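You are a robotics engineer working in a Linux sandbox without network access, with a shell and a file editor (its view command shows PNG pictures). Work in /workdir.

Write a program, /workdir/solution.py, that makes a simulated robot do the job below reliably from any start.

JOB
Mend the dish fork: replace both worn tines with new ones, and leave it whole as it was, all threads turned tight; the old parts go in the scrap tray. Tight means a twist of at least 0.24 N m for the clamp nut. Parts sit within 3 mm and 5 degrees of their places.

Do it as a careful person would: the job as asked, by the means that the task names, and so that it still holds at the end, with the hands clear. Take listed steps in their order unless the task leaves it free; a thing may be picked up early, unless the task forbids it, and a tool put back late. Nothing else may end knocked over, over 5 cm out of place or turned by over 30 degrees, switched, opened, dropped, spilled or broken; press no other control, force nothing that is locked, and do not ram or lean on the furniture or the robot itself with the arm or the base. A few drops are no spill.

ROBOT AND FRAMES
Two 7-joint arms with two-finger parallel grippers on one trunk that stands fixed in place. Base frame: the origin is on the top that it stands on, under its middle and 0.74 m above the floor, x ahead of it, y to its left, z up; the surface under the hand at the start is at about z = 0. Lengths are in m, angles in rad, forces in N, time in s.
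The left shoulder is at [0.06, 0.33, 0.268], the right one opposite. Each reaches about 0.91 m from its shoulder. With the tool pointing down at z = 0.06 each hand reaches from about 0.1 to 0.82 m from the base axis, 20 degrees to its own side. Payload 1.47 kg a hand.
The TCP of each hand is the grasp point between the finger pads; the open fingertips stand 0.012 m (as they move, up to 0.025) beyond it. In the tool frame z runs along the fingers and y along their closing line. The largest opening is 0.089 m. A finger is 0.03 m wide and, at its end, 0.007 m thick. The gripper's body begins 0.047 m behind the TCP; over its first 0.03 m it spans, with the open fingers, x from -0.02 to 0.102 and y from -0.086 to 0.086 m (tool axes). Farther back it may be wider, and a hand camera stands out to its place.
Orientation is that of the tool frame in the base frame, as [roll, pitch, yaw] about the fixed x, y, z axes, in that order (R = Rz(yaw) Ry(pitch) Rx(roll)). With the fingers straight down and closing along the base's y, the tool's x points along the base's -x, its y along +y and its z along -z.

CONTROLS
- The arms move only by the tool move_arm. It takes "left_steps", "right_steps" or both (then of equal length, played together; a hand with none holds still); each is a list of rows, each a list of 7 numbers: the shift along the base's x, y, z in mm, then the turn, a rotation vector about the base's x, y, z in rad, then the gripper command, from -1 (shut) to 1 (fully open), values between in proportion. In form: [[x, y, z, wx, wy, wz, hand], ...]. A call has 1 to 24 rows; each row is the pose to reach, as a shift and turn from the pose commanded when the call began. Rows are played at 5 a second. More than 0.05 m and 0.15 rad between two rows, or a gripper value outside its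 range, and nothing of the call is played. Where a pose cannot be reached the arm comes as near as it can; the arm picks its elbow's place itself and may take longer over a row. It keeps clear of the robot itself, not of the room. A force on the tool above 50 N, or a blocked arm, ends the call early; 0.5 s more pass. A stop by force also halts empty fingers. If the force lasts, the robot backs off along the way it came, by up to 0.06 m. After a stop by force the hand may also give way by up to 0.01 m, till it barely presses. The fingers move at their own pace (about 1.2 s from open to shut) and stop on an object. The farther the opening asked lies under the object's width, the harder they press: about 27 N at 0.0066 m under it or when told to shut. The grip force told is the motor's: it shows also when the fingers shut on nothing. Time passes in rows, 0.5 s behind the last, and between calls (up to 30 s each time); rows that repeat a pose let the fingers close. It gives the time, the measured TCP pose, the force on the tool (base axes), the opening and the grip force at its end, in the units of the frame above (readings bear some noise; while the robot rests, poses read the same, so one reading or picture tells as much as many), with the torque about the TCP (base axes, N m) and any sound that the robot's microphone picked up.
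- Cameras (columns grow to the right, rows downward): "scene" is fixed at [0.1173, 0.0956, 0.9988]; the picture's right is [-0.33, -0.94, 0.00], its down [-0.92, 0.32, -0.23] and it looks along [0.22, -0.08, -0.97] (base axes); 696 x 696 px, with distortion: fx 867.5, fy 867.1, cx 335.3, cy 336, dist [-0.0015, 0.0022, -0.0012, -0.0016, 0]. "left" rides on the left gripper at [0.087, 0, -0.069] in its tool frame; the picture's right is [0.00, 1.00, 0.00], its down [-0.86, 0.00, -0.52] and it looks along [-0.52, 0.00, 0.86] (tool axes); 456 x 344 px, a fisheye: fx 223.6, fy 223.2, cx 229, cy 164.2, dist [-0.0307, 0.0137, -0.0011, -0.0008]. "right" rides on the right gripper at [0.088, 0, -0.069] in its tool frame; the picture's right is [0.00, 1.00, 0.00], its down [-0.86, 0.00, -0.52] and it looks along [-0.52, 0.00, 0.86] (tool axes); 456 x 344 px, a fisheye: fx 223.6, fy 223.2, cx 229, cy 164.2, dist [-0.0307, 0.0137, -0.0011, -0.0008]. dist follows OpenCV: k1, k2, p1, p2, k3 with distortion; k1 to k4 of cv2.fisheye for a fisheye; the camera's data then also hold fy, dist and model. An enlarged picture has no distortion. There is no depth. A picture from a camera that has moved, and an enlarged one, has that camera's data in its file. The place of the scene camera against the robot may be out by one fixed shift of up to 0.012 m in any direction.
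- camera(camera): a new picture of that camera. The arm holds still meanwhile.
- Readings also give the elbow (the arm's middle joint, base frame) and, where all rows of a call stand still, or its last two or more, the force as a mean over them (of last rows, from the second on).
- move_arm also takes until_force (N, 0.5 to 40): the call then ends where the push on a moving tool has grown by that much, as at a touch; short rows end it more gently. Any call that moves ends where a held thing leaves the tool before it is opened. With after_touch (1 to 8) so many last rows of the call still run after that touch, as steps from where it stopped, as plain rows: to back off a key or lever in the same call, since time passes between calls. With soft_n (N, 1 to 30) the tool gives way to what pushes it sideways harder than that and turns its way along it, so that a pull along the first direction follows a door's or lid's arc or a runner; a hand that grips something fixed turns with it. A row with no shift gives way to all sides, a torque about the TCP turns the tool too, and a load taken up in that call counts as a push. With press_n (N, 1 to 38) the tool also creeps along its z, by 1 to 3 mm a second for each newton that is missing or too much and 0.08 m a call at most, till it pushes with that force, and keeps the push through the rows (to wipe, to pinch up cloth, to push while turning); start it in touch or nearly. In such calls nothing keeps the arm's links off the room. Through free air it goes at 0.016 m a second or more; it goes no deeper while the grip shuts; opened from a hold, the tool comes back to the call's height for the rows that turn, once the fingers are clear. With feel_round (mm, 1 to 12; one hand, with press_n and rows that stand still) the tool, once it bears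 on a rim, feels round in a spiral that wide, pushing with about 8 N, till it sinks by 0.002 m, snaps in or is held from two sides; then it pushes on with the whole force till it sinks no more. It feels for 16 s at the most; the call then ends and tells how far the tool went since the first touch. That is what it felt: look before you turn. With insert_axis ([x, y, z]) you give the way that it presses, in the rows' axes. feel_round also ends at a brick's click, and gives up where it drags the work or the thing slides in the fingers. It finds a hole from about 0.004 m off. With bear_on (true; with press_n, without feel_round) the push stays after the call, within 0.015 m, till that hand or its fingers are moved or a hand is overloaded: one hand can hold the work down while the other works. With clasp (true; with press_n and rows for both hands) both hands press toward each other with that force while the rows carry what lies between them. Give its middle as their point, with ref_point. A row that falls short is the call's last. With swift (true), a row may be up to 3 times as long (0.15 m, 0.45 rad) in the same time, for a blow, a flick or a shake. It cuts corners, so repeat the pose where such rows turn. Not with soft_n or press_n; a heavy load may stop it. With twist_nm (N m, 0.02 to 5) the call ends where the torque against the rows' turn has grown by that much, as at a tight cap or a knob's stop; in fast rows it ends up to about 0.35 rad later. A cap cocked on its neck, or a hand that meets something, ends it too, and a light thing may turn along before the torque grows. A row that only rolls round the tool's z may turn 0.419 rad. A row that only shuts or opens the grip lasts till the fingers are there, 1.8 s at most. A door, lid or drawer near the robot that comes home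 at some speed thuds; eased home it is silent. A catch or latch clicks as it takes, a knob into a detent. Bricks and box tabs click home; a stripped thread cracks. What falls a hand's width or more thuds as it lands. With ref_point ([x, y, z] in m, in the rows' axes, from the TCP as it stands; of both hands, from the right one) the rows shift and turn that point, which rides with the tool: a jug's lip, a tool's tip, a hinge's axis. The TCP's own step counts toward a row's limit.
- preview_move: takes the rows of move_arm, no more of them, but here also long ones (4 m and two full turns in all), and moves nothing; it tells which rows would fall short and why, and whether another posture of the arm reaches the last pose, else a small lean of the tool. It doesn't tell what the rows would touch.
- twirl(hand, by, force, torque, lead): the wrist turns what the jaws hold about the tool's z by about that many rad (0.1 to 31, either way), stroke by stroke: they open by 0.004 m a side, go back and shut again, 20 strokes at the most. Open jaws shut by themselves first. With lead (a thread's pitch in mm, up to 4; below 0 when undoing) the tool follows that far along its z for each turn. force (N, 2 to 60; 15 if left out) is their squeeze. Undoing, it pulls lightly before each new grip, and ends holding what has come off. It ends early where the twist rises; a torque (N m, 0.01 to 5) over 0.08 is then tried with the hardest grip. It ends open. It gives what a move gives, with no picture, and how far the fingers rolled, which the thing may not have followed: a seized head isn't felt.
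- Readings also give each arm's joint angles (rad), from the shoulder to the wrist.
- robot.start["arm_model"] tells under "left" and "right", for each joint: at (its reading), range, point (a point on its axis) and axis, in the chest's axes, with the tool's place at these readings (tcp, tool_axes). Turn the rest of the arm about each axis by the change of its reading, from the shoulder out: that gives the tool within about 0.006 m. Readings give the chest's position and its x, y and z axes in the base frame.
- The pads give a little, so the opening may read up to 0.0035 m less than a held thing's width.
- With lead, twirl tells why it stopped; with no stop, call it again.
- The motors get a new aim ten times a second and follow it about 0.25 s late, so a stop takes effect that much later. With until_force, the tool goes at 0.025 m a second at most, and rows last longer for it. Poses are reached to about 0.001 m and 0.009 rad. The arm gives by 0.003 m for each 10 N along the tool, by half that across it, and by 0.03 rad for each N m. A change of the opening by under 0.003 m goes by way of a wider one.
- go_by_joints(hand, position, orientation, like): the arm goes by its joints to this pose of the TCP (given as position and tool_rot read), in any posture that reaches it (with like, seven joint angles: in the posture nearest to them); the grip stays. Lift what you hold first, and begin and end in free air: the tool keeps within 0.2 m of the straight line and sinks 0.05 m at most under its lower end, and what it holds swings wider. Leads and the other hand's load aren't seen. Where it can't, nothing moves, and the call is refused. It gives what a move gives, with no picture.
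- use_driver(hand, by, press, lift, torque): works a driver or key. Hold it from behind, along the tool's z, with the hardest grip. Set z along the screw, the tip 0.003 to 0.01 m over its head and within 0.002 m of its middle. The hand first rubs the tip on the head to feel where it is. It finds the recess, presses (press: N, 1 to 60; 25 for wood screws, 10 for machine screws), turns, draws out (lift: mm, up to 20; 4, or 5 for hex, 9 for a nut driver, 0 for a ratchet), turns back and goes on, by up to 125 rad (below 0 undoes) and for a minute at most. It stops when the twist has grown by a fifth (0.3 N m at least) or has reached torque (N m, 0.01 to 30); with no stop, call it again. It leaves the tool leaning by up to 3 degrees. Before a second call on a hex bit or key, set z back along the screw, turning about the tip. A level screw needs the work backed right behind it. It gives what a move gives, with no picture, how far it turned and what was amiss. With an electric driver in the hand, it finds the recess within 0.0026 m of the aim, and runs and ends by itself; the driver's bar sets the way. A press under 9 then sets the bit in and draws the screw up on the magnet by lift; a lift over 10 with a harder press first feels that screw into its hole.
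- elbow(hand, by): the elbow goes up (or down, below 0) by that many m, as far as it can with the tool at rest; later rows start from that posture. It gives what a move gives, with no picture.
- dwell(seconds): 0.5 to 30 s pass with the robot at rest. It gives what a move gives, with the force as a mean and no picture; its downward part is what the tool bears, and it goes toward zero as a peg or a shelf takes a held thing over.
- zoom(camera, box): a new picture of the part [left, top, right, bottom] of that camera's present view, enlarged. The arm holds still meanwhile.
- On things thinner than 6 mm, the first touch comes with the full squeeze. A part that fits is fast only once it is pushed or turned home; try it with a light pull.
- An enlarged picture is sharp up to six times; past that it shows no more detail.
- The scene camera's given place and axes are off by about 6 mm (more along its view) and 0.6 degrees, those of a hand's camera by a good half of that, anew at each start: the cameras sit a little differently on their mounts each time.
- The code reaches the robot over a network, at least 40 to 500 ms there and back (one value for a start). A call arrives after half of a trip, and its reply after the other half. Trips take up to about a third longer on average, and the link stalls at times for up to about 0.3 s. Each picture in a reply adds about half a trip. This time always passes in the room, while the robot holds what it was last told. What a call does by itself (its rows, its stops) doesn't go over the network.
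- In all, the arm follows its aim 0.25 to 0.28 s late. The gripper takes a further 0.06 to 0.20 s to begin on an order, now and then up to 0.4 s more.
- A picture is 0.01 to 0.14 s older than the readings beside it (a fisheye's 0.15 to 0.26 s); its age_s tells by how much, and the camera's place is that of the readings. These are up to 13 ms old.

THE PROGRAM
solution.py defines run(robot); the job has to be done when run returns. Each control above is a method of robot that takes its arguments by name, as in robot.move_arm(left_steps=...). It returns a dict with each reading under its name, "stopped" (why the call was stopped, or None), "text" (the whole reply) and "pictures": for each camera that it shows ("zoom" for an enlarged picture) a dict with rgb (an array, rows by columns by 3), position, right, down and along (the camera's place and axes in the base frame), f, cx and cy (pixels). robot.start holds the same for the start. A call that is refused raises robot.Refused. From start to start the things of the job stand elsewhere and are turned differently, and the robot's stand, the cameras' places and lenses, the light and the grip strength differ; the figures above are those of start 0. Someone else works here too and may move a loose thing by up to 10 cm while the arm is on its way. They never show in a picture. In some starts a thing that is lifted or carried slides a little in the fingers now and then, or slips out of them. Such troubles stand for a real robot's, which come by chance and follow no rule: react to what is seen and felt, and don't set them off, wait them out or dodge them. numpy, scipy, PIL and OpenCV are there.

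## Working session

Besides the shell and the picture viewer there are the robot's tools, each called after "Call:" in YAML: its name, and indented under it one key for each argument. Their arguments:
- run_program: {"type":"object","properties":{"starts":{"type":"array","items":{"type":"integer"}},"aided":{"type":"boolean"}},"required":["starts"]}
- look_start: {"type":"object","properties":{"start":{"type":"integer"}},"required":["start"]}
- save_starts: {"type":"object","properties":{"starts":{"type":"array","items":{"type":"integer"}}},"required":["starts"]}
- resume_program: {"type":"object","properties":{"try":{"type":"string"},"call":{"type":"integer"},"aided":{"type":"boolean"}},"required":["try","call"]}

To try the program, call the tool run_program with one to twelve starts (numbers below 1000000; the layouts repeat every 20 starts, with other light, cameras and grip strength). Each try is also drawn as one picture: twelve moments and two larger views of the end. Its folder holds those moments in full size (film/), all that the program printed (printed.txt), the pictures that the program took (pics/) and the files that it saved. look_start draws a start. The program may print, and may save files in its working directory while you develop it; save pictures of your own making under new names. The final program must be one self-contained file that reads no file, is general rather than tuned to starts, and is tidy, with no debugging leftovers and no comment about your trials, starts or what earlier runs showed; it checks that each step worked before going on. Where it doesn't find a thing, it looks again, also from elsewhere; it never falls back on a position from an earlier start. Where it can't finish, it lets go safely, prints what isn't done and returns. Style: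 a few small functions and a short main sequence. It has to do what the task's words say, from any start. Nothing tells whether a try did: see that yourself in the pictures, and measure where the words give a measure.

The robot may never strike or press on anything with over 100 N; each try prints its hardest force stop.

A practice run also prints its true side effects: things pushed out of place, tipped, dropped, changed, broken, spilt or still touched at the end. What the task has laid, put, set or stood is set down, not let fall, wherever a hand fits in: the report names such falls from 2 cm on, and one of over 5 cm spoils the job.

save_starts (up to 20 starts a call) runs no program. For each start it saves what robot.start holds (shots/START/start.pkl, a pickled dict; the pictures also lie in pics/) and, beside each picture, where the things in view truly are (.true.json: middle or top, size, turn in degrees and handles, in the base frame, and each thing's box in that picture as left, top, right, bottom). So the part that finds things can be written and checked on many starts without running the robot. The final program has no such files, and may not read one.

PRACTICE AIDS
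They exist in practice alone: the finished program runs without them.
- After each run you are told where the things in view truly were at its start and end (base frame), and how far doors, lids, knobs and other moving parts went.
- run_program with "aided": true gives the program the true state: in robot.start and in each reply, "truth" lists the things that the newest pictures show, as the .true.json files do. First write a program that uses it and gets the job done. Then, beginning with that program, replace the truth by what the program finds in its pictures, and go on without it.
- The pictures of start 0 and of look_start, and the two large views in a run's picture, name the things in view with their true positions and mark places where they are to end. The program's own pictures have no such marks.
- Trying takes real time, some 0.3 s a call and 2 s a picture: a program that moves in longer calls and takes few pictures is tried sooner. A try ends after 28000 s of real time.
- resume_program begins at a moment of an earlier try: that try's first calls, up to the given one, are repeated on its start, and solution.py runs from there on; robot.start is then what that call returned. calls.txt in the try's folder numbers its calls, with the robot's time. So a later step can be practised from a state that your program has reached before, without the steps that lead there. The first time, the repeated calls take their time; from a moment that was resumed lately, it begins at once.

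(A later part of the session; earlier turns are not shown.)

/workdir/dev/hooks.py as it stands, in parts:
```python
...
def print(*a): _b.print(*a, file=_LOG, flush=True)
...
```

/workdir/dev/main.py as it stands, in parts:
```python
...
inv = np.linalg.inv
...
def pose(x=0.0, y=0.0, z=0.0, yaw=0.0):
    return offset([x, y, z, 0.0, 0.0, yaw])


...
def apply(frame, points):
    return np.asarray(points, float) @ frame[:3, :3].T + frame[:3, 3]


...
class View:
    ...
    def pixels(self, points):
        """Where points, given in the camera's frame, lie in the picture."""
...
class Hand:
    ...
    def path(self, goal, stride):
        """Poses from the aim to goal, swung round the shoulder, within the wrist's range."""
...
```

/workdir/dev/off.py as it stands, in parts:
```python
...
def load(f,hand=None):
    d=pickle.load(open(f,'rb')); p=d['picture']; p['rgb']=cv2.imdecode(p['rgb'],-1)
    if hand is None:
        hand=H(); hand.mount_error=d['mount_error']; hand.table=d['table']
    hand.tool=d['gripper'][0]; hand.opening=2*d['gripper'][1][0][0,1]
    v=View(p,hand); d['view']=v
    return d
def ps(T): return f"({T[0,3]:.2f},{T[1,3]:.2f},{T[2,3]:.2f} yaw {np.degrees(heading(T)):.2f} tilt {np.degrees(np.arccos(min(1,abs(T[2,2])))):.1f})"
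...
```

```bash
cd /workdir; sed -n 640,1000p dev/main.py; echo ------; cat dev/hooks.py; echo -----; cat dev/off.py; cat dev/sum.sh
```

```text
            if hand.reaches(tool):
                hand.travel(tool, WIDE_OPEN, height=170)
                views.append(hand.look(apply(self.fork, box_points(shape.outer, 40.0))))
                spread = (10, 10, 0, 0, 0, 0.02) if guesses else (24, 14, 0, 0, 0, 0.07)
                self.fork = locate(views[-1], shape, self.fork, self.fork, spread)[0]
                guesses.append(locate(views[-1], shape, self.fork, self.fork, (6, 6, 9, 0, 0, 0.012))[0])
        self.fork, share = solve_mount(views, guesses, shape)
        if len(views) < 3 or share < 0.5:
            raise Trouble("the fork could not be measured")

    def survey(self):
        """Finds the new tines and the tray, and maps the free table."""
        centre = apply(self.fork, (90, 0, 0))
        for view in itertools.chain(self.overlook(centre, 4), self.overlook(apply(self.fork, (300, 0, 0)))):
            self.overview.append(view)
            if len(self.overview) >= 2:
                tines = spot(self.overview, NEW_TINE, centre, 390, 0)
                trays = spot(self.overview, TRAY, centre, 600, 0)
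                if len(tines) >= 2 and trays:
                    return tines[:2], trays[0]
        raise Trouble("the new tines or the scrap tray were not found")

    def inspect(self, part, spread, view=None):
        """Looks closely at where the part should lie; tells whether it is there."""
        view = view or self.hand.look(part.corners(14))
        guesses = [part.pose]
        if part.shape.turns == 1:
            guesses.append(part.pose @ pose(2 * part.shape.middle[0], yaw=np.pi))
        fits = [locate(view, part.shape, guess, guess @ pose(part.shape.middle[0]), spread, self.solids(part))
                for guess in guesses]
        placed, share = max(fits, key=lambda fit: fit[1])
        if share > 0.55:
            part.pose = placed
        return share > 0.55

    def search(self, part):
        """Looks from high up for a part that is no longer where it was."""
        others = [apply(other.pose, other.shape.middle) for other in self.parts
                  if other is not part and other.shape is part.shape]
        centre = apply(part.pose, part.shape.middle)
        for view in self.overlook(centre):
            for placed in spot([view], part.shape, centre, 300, 0):
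                if all(np.linalg.norm(apply(placed, part.shape.middle) - other) > 20 for other in others):
                    if part.shape.turns == 2 and np.cos(heading(placed) - heading(part.pose)) < 0:
                        placed = placed @ pose(yaw=np.pi)
                    part.pose = placed
                    return
        raise Trouble(f"the {part.name} was not found")

    def choose_grasp(self, part):
        usable = [grasp for grasp in part.grasps if self.room_for(part.pose @ grasp, part)]
        if not usable:
            raise Trouble(f"no room to grasp the {part.name}")
        if part.shape.turns == 1:
            return usable[0]
        return min(usable, key=lambda grasp: abs(wrap(
            heading(part.pose @ grasp) - self.hand.bearing(part.pose))))

    def approach(self, part):
        """Hovers over the part's grasp until it is seen to lie right there."""
        turn = np.pi / 12 if part.shape is NUT else 0.07
        for _ in range(6):
            grasp, before = self.choose_grasp(part), part.pose
            self.hand.travel(pose(z=HOVER) @ part.pose @ grasp, part.opening)
            seen = self.inspect(part, (8, 8, 0, 0, 0, turn))
            if not seen and part.fell_from is not None:
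                seen = self.inspect(part, (8, 8, 14, 0.2, 0.12, turn))
                if not seen:
                    part.pose = pose(*part.fell_from[:2, 3], 0, heading(part.fell_from))
            part.fell_from = None
            if not seen:
                self.search(part)
            elif apart(before, part.pose) < 12:
                return self.choose_grasp(part)
        raise Trouble(f"the {part.name} could not be pinned down")

    # ---- handling

    def persist(self, step, *args):
        """Does a step; after a mishap the hand gets clear and the step begins anew."""
        for _ in range(TRIES - 1):
            try:
                return step(*args)
            except Trouble:
                self.hand.get_clear()
        return step(*args)

    def pick(self, part):
        hand = self.hand
        hand.check_load()
        if hand.held is part:
            return
        grasp = self.approach(part)
        tool = part.pose @ grasp
        hand.travel(pose(z=HOVER) @ tool)
        hand.settle(pose(z=20) @ tool, within=0.7)
        if hand.lower(tool[2, 3], force=5, stride=4) and hand.tool[2, 3] > tool[2, 3] + 2:
            raise Trouble(f"the fingers met something on the way to the {part.name}")
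        hand.set_fingers(0)
        if not hand.grips(part.width):
            hand.set_fingers(part.opening)
            raise Trouble(f"the fingers missed the {part.name}")
        hand.held, part.in_hand = part, inv(hand.tool) @ part.pose
        hand.rise(tool[2, 3] + 28, stride=4)

    def measure_held(self, part):
        """Sees how the part now lies between the fingers."""
        hand = self.hand
        hand.check_load()
        guess = hand.tool @ part.in_hand
        view = hand.look(part.corners(14, guess))
        pivot = hand.tool @ pose(z=fingertip(part.width) - 6)
        spread = (10, 1, 6, 0.01, 0.15, np.pi / 12 if part.shape is NUT else 0.012)
        placed, share = locate(view, part.shape, guess, pivot, spread)
        if share < 0.5:
            raise Trouble(f"the {part.name} cannot be made out in the fingers")
        part.in_hand = inv(hand.tool) @ placed

    def tool_for(self, part, goal):
        """The tool pose that brings the held part to goal; the nut may be turned any way."""
        if part.shape is not NUT:
            return goal @ inv(part.in_hand)
        turn = self.hand.bearing(goal) - heading(goal @ inv(part.in_hand))
        return goal @ pose(yaw=turn) @ inv(part.in_hand)

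    def line_up(self, part, goal, entry):
        """Carries the held part over goal, to just above the height entry; gives the tool's pose at goal."""
        self.hand.travel(self.tool_for(part, at_height(goal, entry + 22)))
        self.measure_held(part)
        tool = self.tool_for(part, goal)
        self.hand.settle(pose(z=entry + 3 - goal[2, 3]) @ tool, part.in_hand[:3, 3])
        return tool

    def place(self, part, goal, entry, push=5.0):
        """Sets the held part down at goal, lets go, and looks at how it lies."""
        hand, tool = self.hand, self.line_up(part, goal, entry)
        hand.lower(tool[2, 3] - 2.5 - push / 4, push)
        short = hand.tool[2, 3] - tool[2, 3]
        if short > 2.5:
            raise Trouble(f"the {part.name} stopped {short:.0f} mm short of its place")
        part.pose, hand.held = goal, None
        hand.set_fingers(part.opening)
        hand.rise(hand.aim[2, 3] + HOVER, stride=15)
        if not self.inspect(part, (4, 4, 0, 0, 0, np.pi / 12 if part.shape is NUT else 0.05)):
            raise Trouble(f"the {part.name} does not lie where it was set down")

    def free_place(self, part, grasp):
        """A clear spot of table near the fork, where the part can be set down and taken again."""
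        cell, centre = 4.0, self.fork[:2, 3]
        layers = [view.colours(centre, 440, 0, cell) for view in self.overview]
        points = layers[0][1]
        near_known = clearance(points.reshape(-1, 3), [(self.fork, [box(-100, 200, -72, 72, 0, 9)])] + [
            (other.pose, [other.shape.outer]) for other in self.parts]).reshape(points.shape[:2]) < 20
        clear = np.any([masks["table"] for masks, _ in layers], 0) | near_known
        room = cell * cv2.distanceTransform(np.pad(clear, 1).astype(np.uint8), cv2.DIST_L2, 5)[1:-1, 1:-1]
        outline = box_points(part.shape.outer * [1, 1, 0], 15.0)
        options = []
        for x, y in grid(np.arange(-300, 301, 20), np.arange(-300, 301, 20)):
            goal = pose(centre[0] + x, centre[1] + y, 0, heading(self.fork))
            rows, cols = np.clip((apply(goal, outline)[:, :2] - points[0, 0, :2]) / cell, 0, len(room) - 1).astype(int).T
            if room[rows, cols].min() > 25 and np.hypot(*(goal[:2, 3] - self.hand.shoulder)) > 275:
                options.append((np.hypot(x, y) - 2.5 * min(room[rows, cols].min(), 95), goal))
        things = [(self.fork, STAND)] + [(other.pose, [other.shape.outer]) for other in self.parts if other is not part]
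        for _, goal in sorted(options, key=lambda option: option[0]):
            if (clearance(apply(goal, outline + [0, 0, 3]), things).min() > 38
                    and self.room_for(self.tool_for(part, goal), part)):
                return goal
        raise Trouble(f"no room to set down the {part.name}")

    def set_aside(self, part):
        self.pick(part)
        self.place(part, self.free_place(part, inv(part.in_hand)), 6)

    def scrap(self, part, tray, side):
        def bed():
            beds = [tray.pose @ pose(0, 20 * side, 4, yaw) @ pose(-part.shape.middle[0]) for yaw in (0, np.pi)]
            return max(beds, key=lambda bed: np.hypot(*(self.tool_for(part, bed)[:2, 3] - self.hand.shoulder)))

        self.pick(part)
        self.hand.travel(self.tool_for(part, at_height(bed(), 110)))
        if not self.inspect(tray, (12, 12, 0, 0, 0, 0.07)):
            self.search(tray)
            raise Trouble("the scrap tray has been moved")
        self.place(part, bed(), 34)

    def fit(self, part, goal, entry, push=5.0):
        self.pick(part)
        self.place(part, goal, entry, push)
        distance, angle = off_place(part, goal)
        print(part.name, distance, np.degrees(angle))
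        if distance > 2.0 or angle > 0.06:
            raise Trouble(f"the {part.name} sits {distance:.1f} mm out of place")

    def undo_nut(self, nut):
        hand = self.hand
        grasp = self.approach(nut)
        tool = pose(*self.fork[:2, 3], nut.pose[2, 3], heading(nut.pose)) @ grasp
        hand.settle(pose(z=20) @ tool)
        hand.settle(tool)
        for attempt in range(5):
            if "come off" in hand.twirl(-4.9, **({"torque": 1.0} if attempt == 0 else {})):
                hand.asked, hand.held = 0, nut
                nut.in_hand = inv(nut.grasps[0])
                nut.pose = hand.tool @ nut.in_hand
                return
        raise Trouble("the nut did not come off")

    def tighten_nut(self, nut):
        hand, goal = self.hand, self.fork @ pose(z=NUT_Z)
        self.pick(nut)
        tool = self.line_up(nut, goal, STUD_TOP)
        hand.lower(tool[2, 3], stride=1)
        print("nut rests at", hand.tool[2, 3] - tool[2, 3])
        hand.held = None
        for _ in range(5):
            stopped = hand.twirl(4.9, torque=TWIST)
            print(stopped, hand.tool[2, 3] - tool[2, 3])
            if stopped:
                break
        nut.pose = goal
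        hand.rise(hand.aim[2, 3] + HOVER, stride=15)
        self.inspect(nut, (0, 0, 9, 0, 0, np.pi / 12))
        print("nut", off_place(nut, goal))


def solve_mount(views, guesses, shape):
    """The fork's pose and the camera's mounting that fit all views at once."""
    hand = views[0].hand
    rows = np.vstack([np.hstack([view.given[:3, :3], -np.eye(3)[:, :2]]) for view in views])
    fit = np.linalg.lstsq(rows, -np.concatenate([guess[:3, 3] for guess in guesses]), rcond=None)[0]
    hand.mount_error = hand.mount_error @ pose(*fit[:3])
    fork = pose(*fit[3:], 0, np.angle(sum(np.exp(1j * heading(guess)) for guess in guesses)))
    return align(views, shape, fork, (1.5, 1.0, 0.7, 0.5), fork, (5, 5, 0, 0, 0, 0.03), mount=True)


def run(robot):
    bench = Bench(robot)
    left, right = bench.hands
    bench.find_fork()
    right.travel(pose(250, -550, 350) @ DOWN, height=350)
    bench.measure_fork()
    fork = bench.fork
    new_poses, tray_pose = bench.survey()
    seats = [fork @ pose(0, y, SEAT_Z) for y in (-TINE_Y, TINE_Y)]
    hood = Part("hood", HOOD, fork @ pose(z=HOOD_Z), 55, 72, grasp_poses(55, 31, [0], (np.pi / 2, -np.pi / 2)))
    nut = Part("nut", NUT, fork @ pose(z=NUT_Z), 32, 48, grasp_poses(32, 2, [0], np.arange(12) * np.pi / 6 + np.pi / 12))
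    plate = Part("clamp plate", PLATE, fork @ pose(z=PLATE_Z), 76, WIDE_OPEN, grasp_poses(76, 1.5, [0], (0, np.pi)))
    worn = [tine("worn tine", WORN_TINE, seat) for seat in seats]
    new = [tine("new tine", NEW_TINE, placed) for placed in new_poses]
    tray = Part("scrap tray", TRAY, tray_pose)
    bench.parts = [hood, *worn, *new, tray]
    bench.persist(bench.set_aside, hood)
    bench.parts += [nut, plate]
    bench.persist(bench.undo_nut, nut)
    bench.persist(bench.set_aside, nut)
    bench.persist(bench.set_aside, plate)
    for part, side in zip(worn, (-1, 1)):
        bench.persist(bench.scrap, part, tray, side)
    new.sort(key=lambda part: abs(apply(inv(fork) @ part.pose, part.shape.middle)[1]))
    for part, seat in zip(new, sorted(seats, key=lambda seat: -apart(seat, new[1].pose))):
        bench.persist(bench.fit, part, seat, PIN_TOP)
    bench.persist(bench.fit, plate, fork @ pose(z=PLATE_Z), STUD_TOP)
    bench.persist(bench.tighten_nut, nut)
    bench.persist(bench.fit, hood, fork @ pose(z=HOOD_Z), 85, 22)
    left.rise(SURVEY_Z)
------


# ---- development hooks
import time as _time, pickle as _pickle, traceback as _tb
import builtins as _b
_LOG = open('log.txt', 'w') if __name__ != 'solution' else None
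def print(*a): _b.print(*a, file=_LOG, flush=True)
np.set_printoptions(precision=2, suppress=True, linewidth=200)
_N = [0]; _T0 = _time.time(); _STATE = {'t': 0}
def _ps(T): return f"({T[0,3]:.1f},{T[1,3]:.1f},{T[2,3]:.1f} yaw {np.degrees(heading(T)):.1f} tilt {np.degrees(np.arccos(min(1,abs(T[2,2])))):.1f})"
def _name(shape): return next((k for k, v in globals().items() if v is shape), 'FORK')
def _draw(view, shape, placed, solids, tag):
    im = view.picture['rgb'][:, :, ::-1].copy()
    try:
        pts, nn = view.visible(shape, placed, solids)
        e, w = view.edges_near(pts, nn, placed, max(0.5 * view.per_mm(placed), 1.5))
        px = view.pixels(apply(inv(view.camera) @ placed, pts))
        for a, b, c in zip(px, e, w):
            ok = np.hypot(*(a - b)) < 0.45 * view.per_mm(placed) and c > 0.1
            cv2.circle(im, tuple(np.round(a * 16).astype(int).tolist()), 14, (0, 255, 0) if ok else (0, 0, 255), -1, cv2.LINE_AA, 4)
    except Trouble: pass
    cv2.putText(im, tag, (3, im.shape[0] - 6), 0, 0.5, (0, 255, 255), 1)
    return im
def _save(view, shape, guess, pivot, spread, solids, placed, share):
    _N[0] += 1
    cv2.imwrite(f'fit_{_N[0]:03d}.png', _draw(view, shape, placed, solids, f'{_N[0]} {_name(shape)} {share:.2f}'))
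    pic = dict(view.picture); pic['rgb'] = cv2.imencode('.png', pic['rgb'])[1]
    _pickle.dump(dict(picture=pic, gripper=view.gripper, mount_error=view.hand.mount_error, table=view.hand.table, shape=_name(shape), guess=guess, pivot=pivot, spread=spread, solids=list(solids), placed=placed, share=share, held=getattr(view.hand.held, 'name', None)), open(f'fit_{_N[0]:03d}.pkl', 'wb'))
_locate = locate
def locate(view, shape, guess, pivot, spread, solids=(), *a, **k):
    t = _time.process_time(); placed, share = _locate(view, shape, guess, pivot, spread, solids, *a, **k)
    _save(view, shape, guess, pivot, spread, solids, placed, share)
    print(f'  fit {_N[0]} {_name(shape)} {_ps(placed)} share {share:.2f} d {difference(placed, guess) * [1,1,1,57.3,57.3,57.3]} cpu {_time.process_time() - t:.1f}')
    return placed, share
_solve = solve_mount
def solve_mount(views, *a):
    f, s = _solve(views, *a); print('  MOUNT', difference(views[0].hand.mount_error, np.eye(4)) * [1,1,1,1e3,1e3,1e3], 'fork', _ps(f), round(s, 2)); return f, s
_spot = spot
def spot(views, shape, *a):
    r = _spot(views, shape, *a); print('  spot', _name(shape), [_ps(p @ pose(shape.middle[0])) for p in r]); return r
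class _Spy:
    def __init__(s, robot): s._r = robot; s.start = robot.start; s.Refused = robot.Refused; s.n = 0
    def __getattr__(s, name):
        def call(**k):
            r = getattr(s._r, name)(**k); s.n += 1
            if name == 'preview_move': print('    preview', r['text'][:200])
            if 't' in r and name not in ('camera', 'zoom'):
                _STATE['t'] = r['t']; h = k.get('hand') or ('left' if 'left_steps' in k else 'right')
                ex = [(l[:60] if 'force on the tool changed' in l else l[:220]) for l in r['text'].split('\n') if not l.startswith(('left_', 'right_', 'chest', 't:')) and 'joints allow' not in l]
                print(f"    #{s.n} {r['t']:.0f}s {name[:4]} {h[0]} {np.array(r[h+'_position'])*1000} rot {wrap(r[h+'_tool_rot'][0]-np.pi):.3f} {r[h+'_tool_rot'][1]:.3f} {r[h+'_tool_rot'][2]:.3f} o {r[h+'_opening']*1000:.1f} g {r[h+'_grasp_force']:.0f} F {r[h+'_contact_force']} Tz {r[h+'_torque'][2]} q {np.round(r[h+'_joint angles'],1).tolist()} ez {r[h+'_elbow'][2]:.2f}", {a: b for a, b in k.items() if 'steps' not in a and a != 'hand'} or '', ex or '')
            return r
        return call
def _trace(cls, name):
    f = getattr(cls, name)
    def g(self, *a, **k):
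        print(f'{name} {getattr(a[0], "name", "") if a else ""} [sim {_STATE["t"]:.0f} real {_time.time() - _T0:.0f}]'); return f(self, *a, **k)
    setattr(cls, name, g)
for _n in ('measure_fork', 'survey', 'pick', 'place', 'search', 'undo_nut', 'tighten_nut', 'set_aside', 'scrap', 'fit'):
    if hasattr(Bench, _n): _trace(Bench, _n)
_ti = Trouble.__init__
def _tinit(self, *a):
    _ti(self, *a)
    if 'out of view' in a[0]: return
    print('TROUBLE', *a); _N[0] += 1
    for c in ('left', 'scene'): cv2.imwrite(f'trouble_{_N[0]:03d}_{c}.png', _STATE['robot'].camera(camera=c)['pictures'][c]['rgb'][:, :, ::-1])
Trouble.__init__ = _tinit
_run = run
def run(robot):
    _STATE['robot'] = _Spy(robot)
    try: _run(_STATE['robot'])
    except Exception: print(_tb.format_exc())
    print(f'END sim {_STATE["t"]:.0f} real {_time.time() - _T0:.0f}')
-----
import sys,pickle,importlib; sys.path.insert(0,'/workdir/dev')
import numpy as np, cv2
import main as M
from main import *
np.set_printoptions(precision=2,suppress=True,linewidth=200)
class H: pass
def load(f,hand=None):
    d=pickle.load(open(f,'rb')); p=d['picture']; p['rgb']=cv2.imdecode(p['rgb'],-1)
    if hand is None:
        hand=H(); hand.mount_error=d['mount_error']; hand.table=d['table']
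    hand.tool=d['gripper'][0]; hand.opening=2*d['gripper'][1][0][0,1]
    v=View(p,hand); d['view']=v
    return d
def ps(T): return f"({T[0,3]:.2f},{T[1,3]:.2f},{T[2,3]:.2f} yaw {np.degrees(heading(T)):.2f} tilt {np.degrees(np.arccos(min(1,abs(T[2,2])))):.1f})"
def draw(view,shape,placed,solids=(),tag='',s=2):
    im=cv2.resize(view.picture['rgb'][:,:,::-1],None,fx=s,fy=s,interpolation=cv2.INTER_CUBIC)
    pts,nn=view.visible(shape,placed,solids)
    e,w=view.edges_near(pts,nn,placed,max(0.5*view.per_mm(placed),1.5))
    px=view.pixels(apply(inv(view.camera)@placed,pts))
    for a,b,c in zip(px,e,w):
        ok=np.hypot(*(a-b))<0.45*view.per_mm(placed) and c>0.1
        cv2.circle(im,tuple(np.round(((a+.5)*s-.5)*16).astype(int).tolist()),16,(0,255,0) if ok else (0,0,255),-1,cv2.LINE_AA,4)
    cv2.putText(im,tag,(3,im.shape[0]-6),0,0.6,(0,255,255),1)
    return im
#!/bin/bash
for d in $(ls -dv /workdir/runs/$1_*); do echo "== $(basename $d) $(grep -h MOUNT $d/log.txt | cut -c1-110)"; grep -hE "TROUBLE|END|thud|crack|^(new|clamp|hood|nut|the twist)|Error|^search|^find|^right" $d/log.txt | sed -E 's/ rot .* ez [0-9.]+//; s/np.float64//g; s/([0-9]\.[0-9]{2})[0-9]+/\1/g' | cut -c1-${2:-120} | tr '\n' '|' ; echo; done
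```

```bash
cd /workdir; ls runs/014_start5 | head -80 | tr '\n' ' '; echo; grep -nE "TROUBLE|thud|^(pick|place|search|fit|set_aside|scrap|undo|tight)" runs/014_start5/log.txt | cut -c1-220 | tail -40; echo; ls runs/014_start3 | grep trouble | tr '\n' ' '; ls runs/014_start6 | grep trouble | tr '\n' ' '; cat dev/mont.py; cat runs/014_start5/printed.txt | tail -30
```

```text
calls.txt film film.png fit_001.pkl fit_001.png fit_002.pkl fit_002.png fit_003.pkl fit_003.png fit_004.pkl fit_004.png fit_005.pkl fit_005.png fit_006.pkl fit_006.png fit_007.pkl fit_007.png fit_008.pkl fit_008.png fit_009.pkl fit_009.png fit_010.pkl fit_010.png fit_011.pkl fit_011.png fit_012.pkl fit_012.png fit_013.pkl fit_013.png fit_015.pkl fit_015.png fit_016.pkl fit_016.png fit_017.pkl fit_017.png fit_018.pkl fit_018.png fit_020.pkl fit_020.png fit_021.pkl fit_021.png fit_023.pkl fit_023.png fit_024.pkl fit_024.png fit_025.pkl fit_025.png fit_026.pkl fit_026.png fit_027.pkl fit_027.png fit_028.pkl fit_028.png fit_030.pkl fit_030.png fit_032.pkl fit_032.png fit_033.pkl fit_033.png fit_034.pkl fit_034.png fit_035.pkl fit_035.png fit_036.pkl fit_036.png fit_037.pkl fit_037.png log.txt pics printed.txt solution.py trouble_014_left.png trouble_014_scene.png trouble_019_left.png trouble_019_scene.png trouble_022_left.png trouble_022_scene.png trouble_029_left.png trouble_029_scene.png trouble_031_left.png 
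37:set_aside hood [sim 65 real 87]
38:pick hood [sim 65 real 87]
45:place hood [sim 82 real 107]
47:    #34 87s move l [ 256.1 -181.6  167.9] rot 0.002 0.002 0.000 o 54.1 g 1 F [0.6, -0.3, -0.4] Tz 0.02 q [0.8, 0.4, 0.5, 1.8, -0.2, 1.0, 1.3] ez 0.53  ['heard: thud']
48:TROUBLE the hood has left the fingers
50:set_aside hood [sim 89 real 118]
51:pick hood [sim 89 real 118]
55:search hood [sim 92 real 126]
62:search hood [sim 104 real 139]
77:TROUBLE the fingers missed the hood
79:set_aside hood [sim 132 real 174]
80:pick hood [sim 132 real 174]
83:search hood [sim 133 real 177]
96:TROUBLE the fingers missed the hood
98:set_aside hood [sim 157 real 211]
99:pick hood [sim 157 real 211]
102:search hood [sim 159 real 214]
110:search hood [sim 171 real 231]
117:search hood [sim 182 real 245]
124:search hood [sim 193 real 259]
131:search hood [sim 204 real 273]
138:search hood [sim 214 real 286]
142:TROUBLE the hood could not be pinned down
144:set_aside hood [sim 224 real 301]
145:pick hood [sim 224 real 301]
154:TROUBLE the fingers missed the hood
156:set_aside hood [sim 241 real 327]
157:pick hood [sim 241 real 327]
160:search hood [sim 243 real 332]
167:search hood [sim 254 real 356]
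174:search hood [sim 264 real 378]
181:search hood [sim 275 real 391]
188:search hood [sim 286 real 413]
195:search hood [sim 298 real 435]
199:TROUBLE the hood could not be pinned down

trouble_030_left.png trouble_030_scene.png trouble_035_left.png trouble_035_scene.png trouble_036_left.png trouble_036_scene.png trouble_037_left.png trouble_037_scene.png trouble_038_left.png trouble_038_scene.png trouble_039_left.png trouble_039_scene.png trouble_036_left.png trouble_036_scene.png trouble_037_left.png trouble_037_scene.png trouble_038_left.png trouble_038_scene.png trouble_039_left.png trouble_039_scene.png trouble_040_left.png trouble_040_scene.png trouble_041_left.png trouble_041_scene.png import sys,cv2,numpy as np
out,cols,size=sys.argv[1],int(sys.argv[2]),int(sys.argv[3])
ims=[]
for f in sys.argv[4:]:
    im=cv2.imread(f); s=size/max(im.shape[:2]); im=cv2.resize(im,None,fx=s,fy=s,interpolation=cv2.INTER_AREA if s<1 else cv2.INTER_CUBIC)
    cv2.putText(im,'/'.join(f.split('/')[-3::2])[-30:],(3,12),0,0.4,(0,255,255),1)
    ims.append(im)
H=max(i.shape[0] for i in ims)
ims=[cv2.copyMakeBorder(i,0,H-i.shape[0],0,size-i.shape[1],0) for i in ims]
while len(ims)%cols: ims.append(ims[0]*0)
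cv2.imwrite(out,np.vstack([np.hstack(ims[i:i+cols]) for i in range(0,len(ims),cols)]))
```

```bash
cd /workdir; r=runs/014_start5; python dev/mont.py tmp/a.png 3 500 $r/trouble_014_scene.png $r/trouble_014_left.png $r/trouble_019_left.png $r/fit_017.png $r/fit_018.png $r/trouble_019_scene.png; r=runs/014_start3;  python dev/mont.py tmp/b.png 2 600 $r/trouble_030_scene.png $r/trouble_030_left.png runs/014_start6/trouble_036_scene.png runs/014_start6/trouble_036_left.png
```

```text
(no output)
```

View /workdir/tmp/a.png

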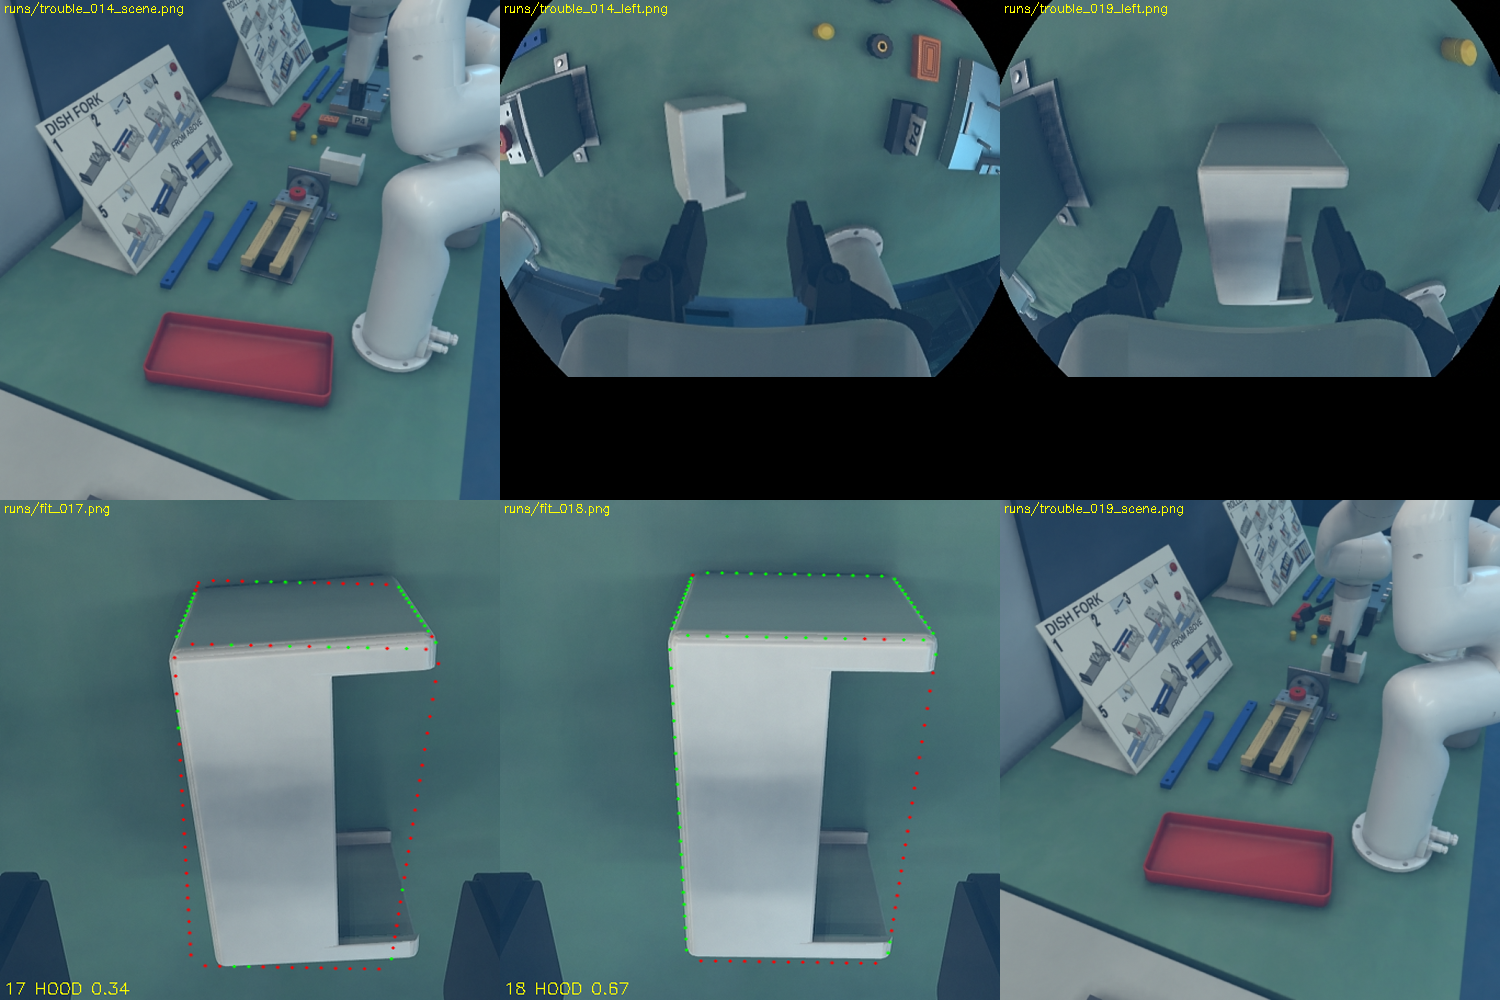

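View /workdir/tmp/b.png

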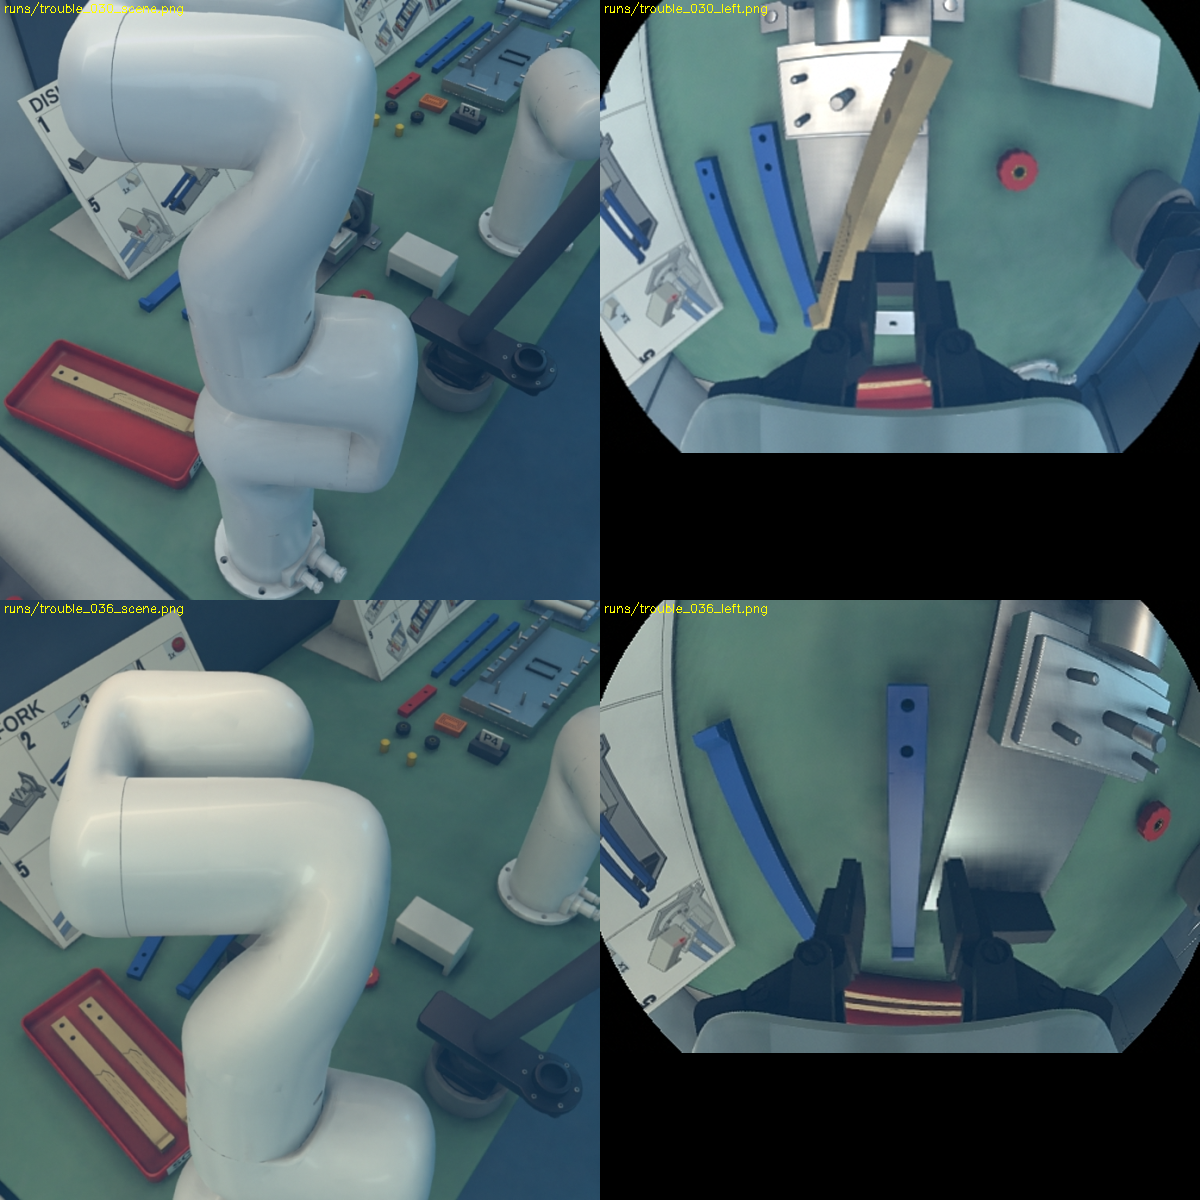

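```bash
cd /workdir; grep -hE "fit [0-9]+ (HOOD|NUT)" runs/014_start10/log.txt | cut -c1-90; python - <<'E'
import sys; sys.path.insert(0,'dev')
from off import *
import glob
ims=[]
for f in ['014_start10/fit_001','014_start10/fit_003','014_start10/fit_007','014_start10/fit_011','014_start5/fit_020','014_start5/fit_023']:
    d=load(f'runs/{f}.pkl'); im=d['picture']['rgb'][:,:,::-1]; print(f,im.shape,d['picture']['f'])
    cv2.imwrite(f'tmp/h{len(ims)}.png',im); ims.append(im)
import pickle
for s in range(20):
    st=pickle.load(open(f'shots/{s}/start.pkl','rb'))
    print(s,np.round(np.array(st['right_position'])*1000),np.round(st['right_tool_rot'],2),np.round(st['right_joint angles'],1),'|',np.round(np.array(st['left_position'])*1000),np.round(st['left_joint angles'],1))
print(st['arm_model']['left']['range'])
E
python dev/mont.py tmp/a.png 3 560 tmp/h[0-5].png
```

```text
  fit 13 HOOD (295.9,-100.1,37.0 yaw 90.0 tilt 0.0) share 0.73 d [-1.07 -0.15  0.    0.   
  fit 14 HOOD (136.5,-139.0,24.7 yaw 90.1 tilt 0.1) share 0.96 d [-0.43  0.01 -4.35 -0.06 
  fit 15 HOOD (136.3,-139.5,0.0 yaw 90.1 tilt 0.0) share 0.87 d [-0.59  0.45  0.    0.    
  fit 16 NUT (296.5,-99.2,67.0 yaw 90.1 tilt 0.0) share 0.81 d [-0.41  0.84  0.    0.    0
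  fit 17 NUT (435.6,-139.4,30.1 yaw 113.5 tilt 0.9) share 0.86 d [-0.76  1.52  1.4   0.77 
  fit 18 NUT (437.4,-139.8,0.0 yaw 83.5 tilt 0.0) share 0.82 d [ 0.5   0.21  0.    0.    0
  fit 54 NUT (437.5,-139.5,0.0 yaw 83.4 tilt 0.0) share 0.78 d [ 0.09  0.29  0.    0.    0
  fit 55 NUT (297.9,-99.3,103.0 yaw 73.4 tilt 0.4) share 0.81 d [ 0.55  0.78  0.68  0.03  
  fit 56 NUT (296.9,-100.0,68.4 yaw 85.0 tilt 0.0) share 0.81 d [-0.    0.    1.42  0.    
  fit 57 HOOD (136.9,-139.8,0.0 yaw 90.2 tilt 0.0) share 0.87 d [ 0.56 -0.24  0.    0.    
  fit 58 HOOD (296.2,-99.3,106.5 yaw 90.2 tilt 0.1) share 0.91 d [-0.56 -0.68 -0.24  0.05 
  fit 60 HOOD (297.7,-100.5,107.9 yaw 90.3 tilt 1.0) share 0.83 d [-0.07 -0.27 -0.32 -0.38
  fit 61 HOOD (295.8,-99.9,37.0 yaw 89.6 tilt 0.0) share 0.76 d [-1.12  0.11  0.    0.    
014_start10/fit_001 (456, 456, 3) 382.9
014_start10/fit_003 (456, 456, 3) 298.1
014_start10/fit_007 (456, 456, 3) 296.9
014_start10/fit_011 (456, 456, 3) 302.5
014_start5/fit_020 (456, 456, 3) 603.7
014_start5/fit_023 (456, 456, 3) 605.1
0 [ 368. -133.  376.] [ 3.14  0.   -3.14] [ 1.  -0.4 -0.3  2.  -0.1  1.5 -2.4] | [415. 205. 316.] [ 1.5 -0.6 -0.9  2.1 -0.5  1.5 -2.4]
1 [ 375. -114.  372.] [3.14 0.   3.14] [ 1.  -0.3 -0.3  1.9 -0.1  1.5 -2.4] | [418. 198. 312.] [ 1.5 -0.6 -0.9  2.1 -0.4  1.4 -2.4]
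2 [ 370. -129.  305.] [-3.14  0.    3.14] [ 0.9 -0.4 -0.3  2.2 -0.1  1.3 -2.5] | [397. 237. 309.] [ 0.6 -0.5 -0.3  2.2 -0.1  1.4 -2.7]
3 [ 378. -102.  300.] [-3.14  0.   -3.14] [ 0.8 -0.3 -0.2  2.1 -0.1  1.3 -2.5] | [409. 217. 308.] [ 1.4 -0.7 -0.8  2.2 -0.5  1.5 -2.4]
4 [463.   6. 344.] [-3.14  0.   -3.14] [ 0.6  0.2  0.1  1.5 -0.   1.5 -2.4] | [366. 526. 307.] [-0.8 -0.4  0.2  2.2  0.1  1.3  2.5]
5 [389.  47. 308.] [3.14 0.   3.14] [ 0.8  0.1  0.1  1.7 -0.   1.3 -2.3] | [376. 388. 330.] [-0.8 -0.6  0.5  2.2  0.3  1.5  2.7]
6 [379. -97. 292.] [-3.14  0.    3.14] [ 0.8 -0.3 -0.2  2.1 -0.1  1.3 -2.5] | [395. 242. 312.] [ 1.4 -0.8 -0.8  2.2 -0.5  1.5 -2.3]
7 [ 434. -330.  313.] [ 3.14 -0.    3.14] [-0.9 -0.5  0.7  2.1  0.3  1.4  2.8] | [431. 389. 313.] [-0.6 -0.4  0.3  2.1  0.1  1.4  2.9]
8 [388.  52. 343.] [-3.14  0.    3.14] [ 0.8  0.1  0.1  1.6 -0.   1.4 -2.3] | [370. 549. 385.] [-0.9 -0.3  0.2  1.9  0.1  1.5  2.5]
9 [ 434. -330.  357.] [3.14 0.   3.14] [ 1.4 -0.8 -0.9  2.  -0.6  1.7 -2.6] | [325. 330. 357.] [ 1.  -0.9 -0.6  2.2 -0.4  1.7 -2.6]
10 [ 372. -124.  376.] [-3.14  0.    3.14] [ 1.  -0.4 -0.3  2.  -0.1  1.5 -2.4] | [393. 244. 331.] [ 0.6 -0.5 -0.3  2.2 -0.1  1.4 -2.8]
11 [ 376. -108.  358.] [3.14 0.   3.14] [ 1.  -0.3 -0.3  2.  -0.1  1.5 -2.4] | [345. 185. 374.] [ 1.1 -0.6 -0.4  2.1 -0.2  1.6 -2.4]
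12 [ 358. -158.  365.] [ 3.14  0.   -3.14] [ 1.1 -0.5 -0.4  2.1 -0.2  1.5 -2.4] | [347. 181. 331.] [ 1.1 -0.6 -0.4  2.2 -0.2  1.5 -2.4]
13 [389. -41. 338.] [-3.14  0.   -3.14] [ 0.7 -0.1  0.1  1.9  0.   1.4 -2.4] | [351. 302. 371.] [ 1.1 -0.8 -0.6  2.1 -0.4  1.7 -2.5]
14 [456.  79. 284.] [-3.14  0.    3.14] [ 0.7  0.3  0.1  1.5 -0.   1.4 -2.3] | [365. 481. 376.] [-0.8 -0.5  0.2  2.   0.1  1.5  2.6]
15 [ 366. -139.  357.] [-3.14  0.    3.14] [ 1.  -0.4 -0.4  2.1 -0.1  1.5 -2.4] | [336. 200. 366.] [ 0.9 -0.6 -0.3  2.2 -0.2  1.6 -2.5]
16 [390.  32. 309.] [-3.14  0.    3.14] [ 0.7  0.   0.1  1.8 -0.   1.3 -2.3] | [389. 450. 347.] [-1.1 -0.5  0.5  2.1  0.3  1.5  2.5]
17 [456.  81. 294.] [ 3.14  0.   -3.14] [ 0.7  0.3  0.1  1.4 -0.   1.4 -2.3] | [440. 500. 298.] [-0.4 -0.2  0.   2.1  0.   1.3  2.7]
18 [ 370. -129.  362.] [-3.14  0.    3.14] [ 1.  -0.4 -0.4  2.  -0.1  1.5 -2.4] | [372. 124. 362.] [ 0.9 -0.4 -0.2  2.  -0.1  1.5 -2.5]
19 [ 374. -118.  328.] [ 3.14  0.   -3.14] [ 1.  -0.4 -0.3  2.1 -0.1  1.4 -2.4] | [396. 239. 352.] [ 1.5 -0.7 -0.8  2.1 -0.5  1.6 -2.4]
[[-3.05433, 3.05433], [-2.02458, 2.05949], [-3.05433, 3.05433], [-0.05236, 3.15905], [-3.05433, 3.05433], [-1.65806, 3.10669], [-3.05433, 3.05433]]
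```

View /workdir/tmp/a.png

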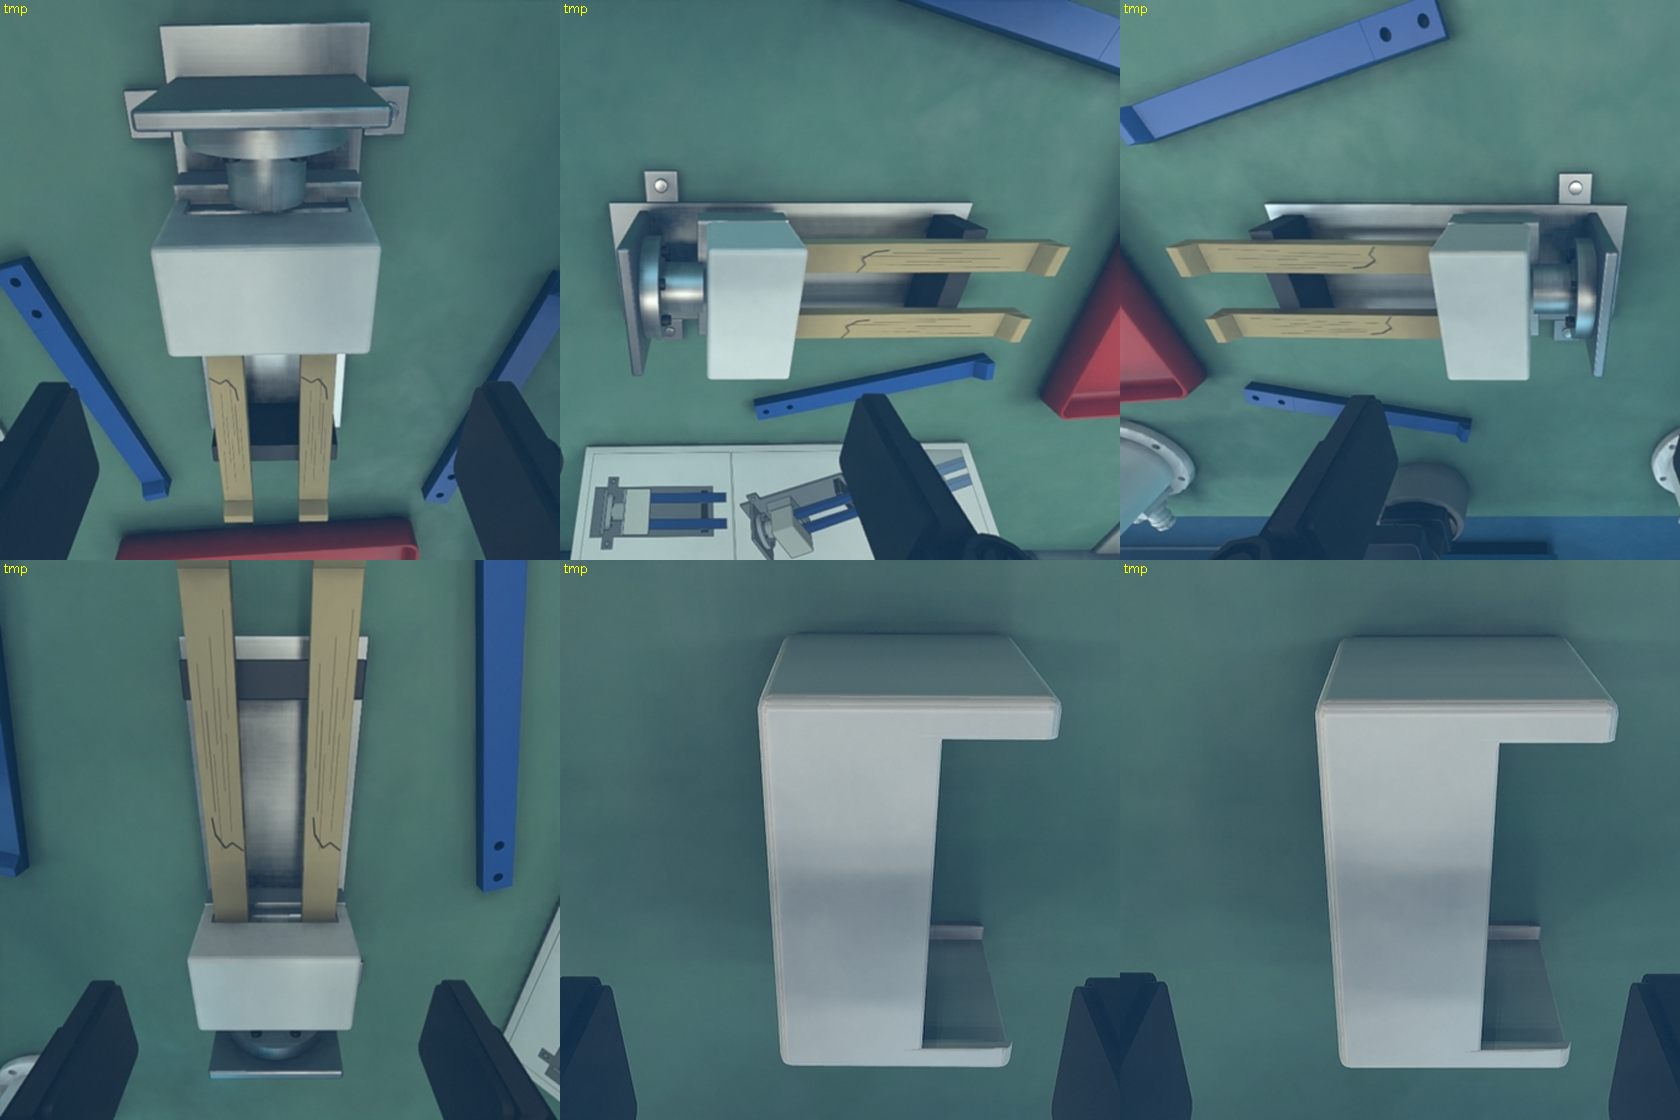

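```bash
cd /workdir; cat dev/cal.py; python - <<'E'
import sys; sys.path.insert(0,'dev')
from off import *
def ortho(view,F,o,u,v,ur,vr,s=6):
    U,V=np.meshgrid(np.arange(ur[0],ur[1],1/s),np.arange(vr[1],vr[0],-1/s))
    P=np.array(o)+U[...,None]*np.array(u)+V[...,None]*np.array(v)
    px=view.pixels(apply(inv(view.camera)@F,P)).astype(np.float32)
    im=cv2.remap(view.picture['rgb'][:,:,::-1].copy(),px[...,0],px[...,1],cv2.INTER_CUBIC)
    for t in range(int(np.ceil(vr[0]/5))*5,vr[1],5):
        y=int((vr[1]-t)*s); cv2.line(im,(0,y),(14 if t%10==0 else 7,y),(0,255,255),1); cv2.putText(im,str(t),(16,y+4),0,0.35,(0,255,255),1) if t%10==0 else None
        cv2.line(im,(im.shape[1]//2-5,y),(im.shape[1]//2+5,y),(0,255,255),1)
    for t in range(int(np.ceil(ur[0]/5))*5,ur[1],5):
        x=int((t-ur[0])*s); cv2.line(im,(x,im.shape[0]-(14 if t%10==0 else 7)),(x,im.shape[0]),(0,255,255),1); cv2.putText(im,str(t),(x-8,im.shape[0]-16),0,0.35,(0,255,255),1) if t%10==0 else None
    return im
r='runs/014_start10/'
d=load(r+'fit_013.pkl'); hand=d['view'].hand; F=d['placed']@pose(z=-37)
a=load(r+'fit_001.pkl',hand); b=load(r+'fit_011.pkl',hand)
cv2.imwrite('tmp/h0.png',ortho(a['view'],F@pose(z=37),(-27.4,0,0),(0,1,0),(0,0,1),(-55,55),(-8,62),5))
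cv2.imwrite('tmp/h1.png',ortho(b['view'],F@pose(z=37),(27.4,0,0),(0,1,0),(0,0,1),(-55,55),(-8,62),5))
d=load('runs/014_start5/fit_020.pkl'); print(ps(d['placed']),d['share'])
cv2.imwrite('tmp/h2.png',ortho(d['view'],d['placed'],(0,0,55),(0,1,0),(1,0,0),(-55,55),(-35,35),5))
for i,n in enumerate((16,17,55)):
    d=load(r+f'fit_{n:03d}.pkl'); cv2.imwrite(f'tmp/h{3+i}.png',d['picture']['rgb'][:,:,::-1])
E
python dev/mont.py tmp/a.png 3 550 tmp/h[0-5].png
```

```text
import sys,glob; sys.path.insert(0,'dev')
from off import *
import re
def views_of(run):
    hand=None; vs=[]
    for f in sorted(glob.glob(run+'/fit_*.pkl'))[:14]:
        d=pickle.load(open(f,'rb'))
        if d['shape']!='FORK': break
        if d['spread'][2]==0: continue
        d=load(f,hand); hand=d['view'].hand; vs.append(d)
    nxt=pickle.load(open(f,'rb')); hand.mount_error=nxt['mount_error']
    fork=at_height(nxt['guess'],0)
    return vs,fork
if __name__=='__main__':
    shape=whole_fork(); acc={}
    for run in sorted(glob.glob('runs/014_*')):
        if run.endswith('start7'): continue
        vs,fork=views_of(run); out=[]
        for d in vs:
            v=d['view']
            p,s=align([v],shape,fork,(0.7,0.5),fork,(5,5,5,0,0,0.02))
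            out.append(np.round((inv(fork)@p)[:3,3],1).tolist()+[round(s,2)])
            # residual per edge
            pts,nn=v.visible(shape,fork,()); e,w=v.edges_near(pts,nn,fork,1.2*v.per_mm(fork))
        print(run[-7:],ps(fork),out)
    ims=[draw(d['view'],shape,fork,s=1.4) for d in vs]
    cv2.imwrite('tmp/a.png',np.vstack([np.hstack(ims[:3]),np.hstack((ims+ims)[3:6])]))
(258.52,-130.40,0.00 yaw 87.06 tilt 0.0) 0.3486238532110092
```

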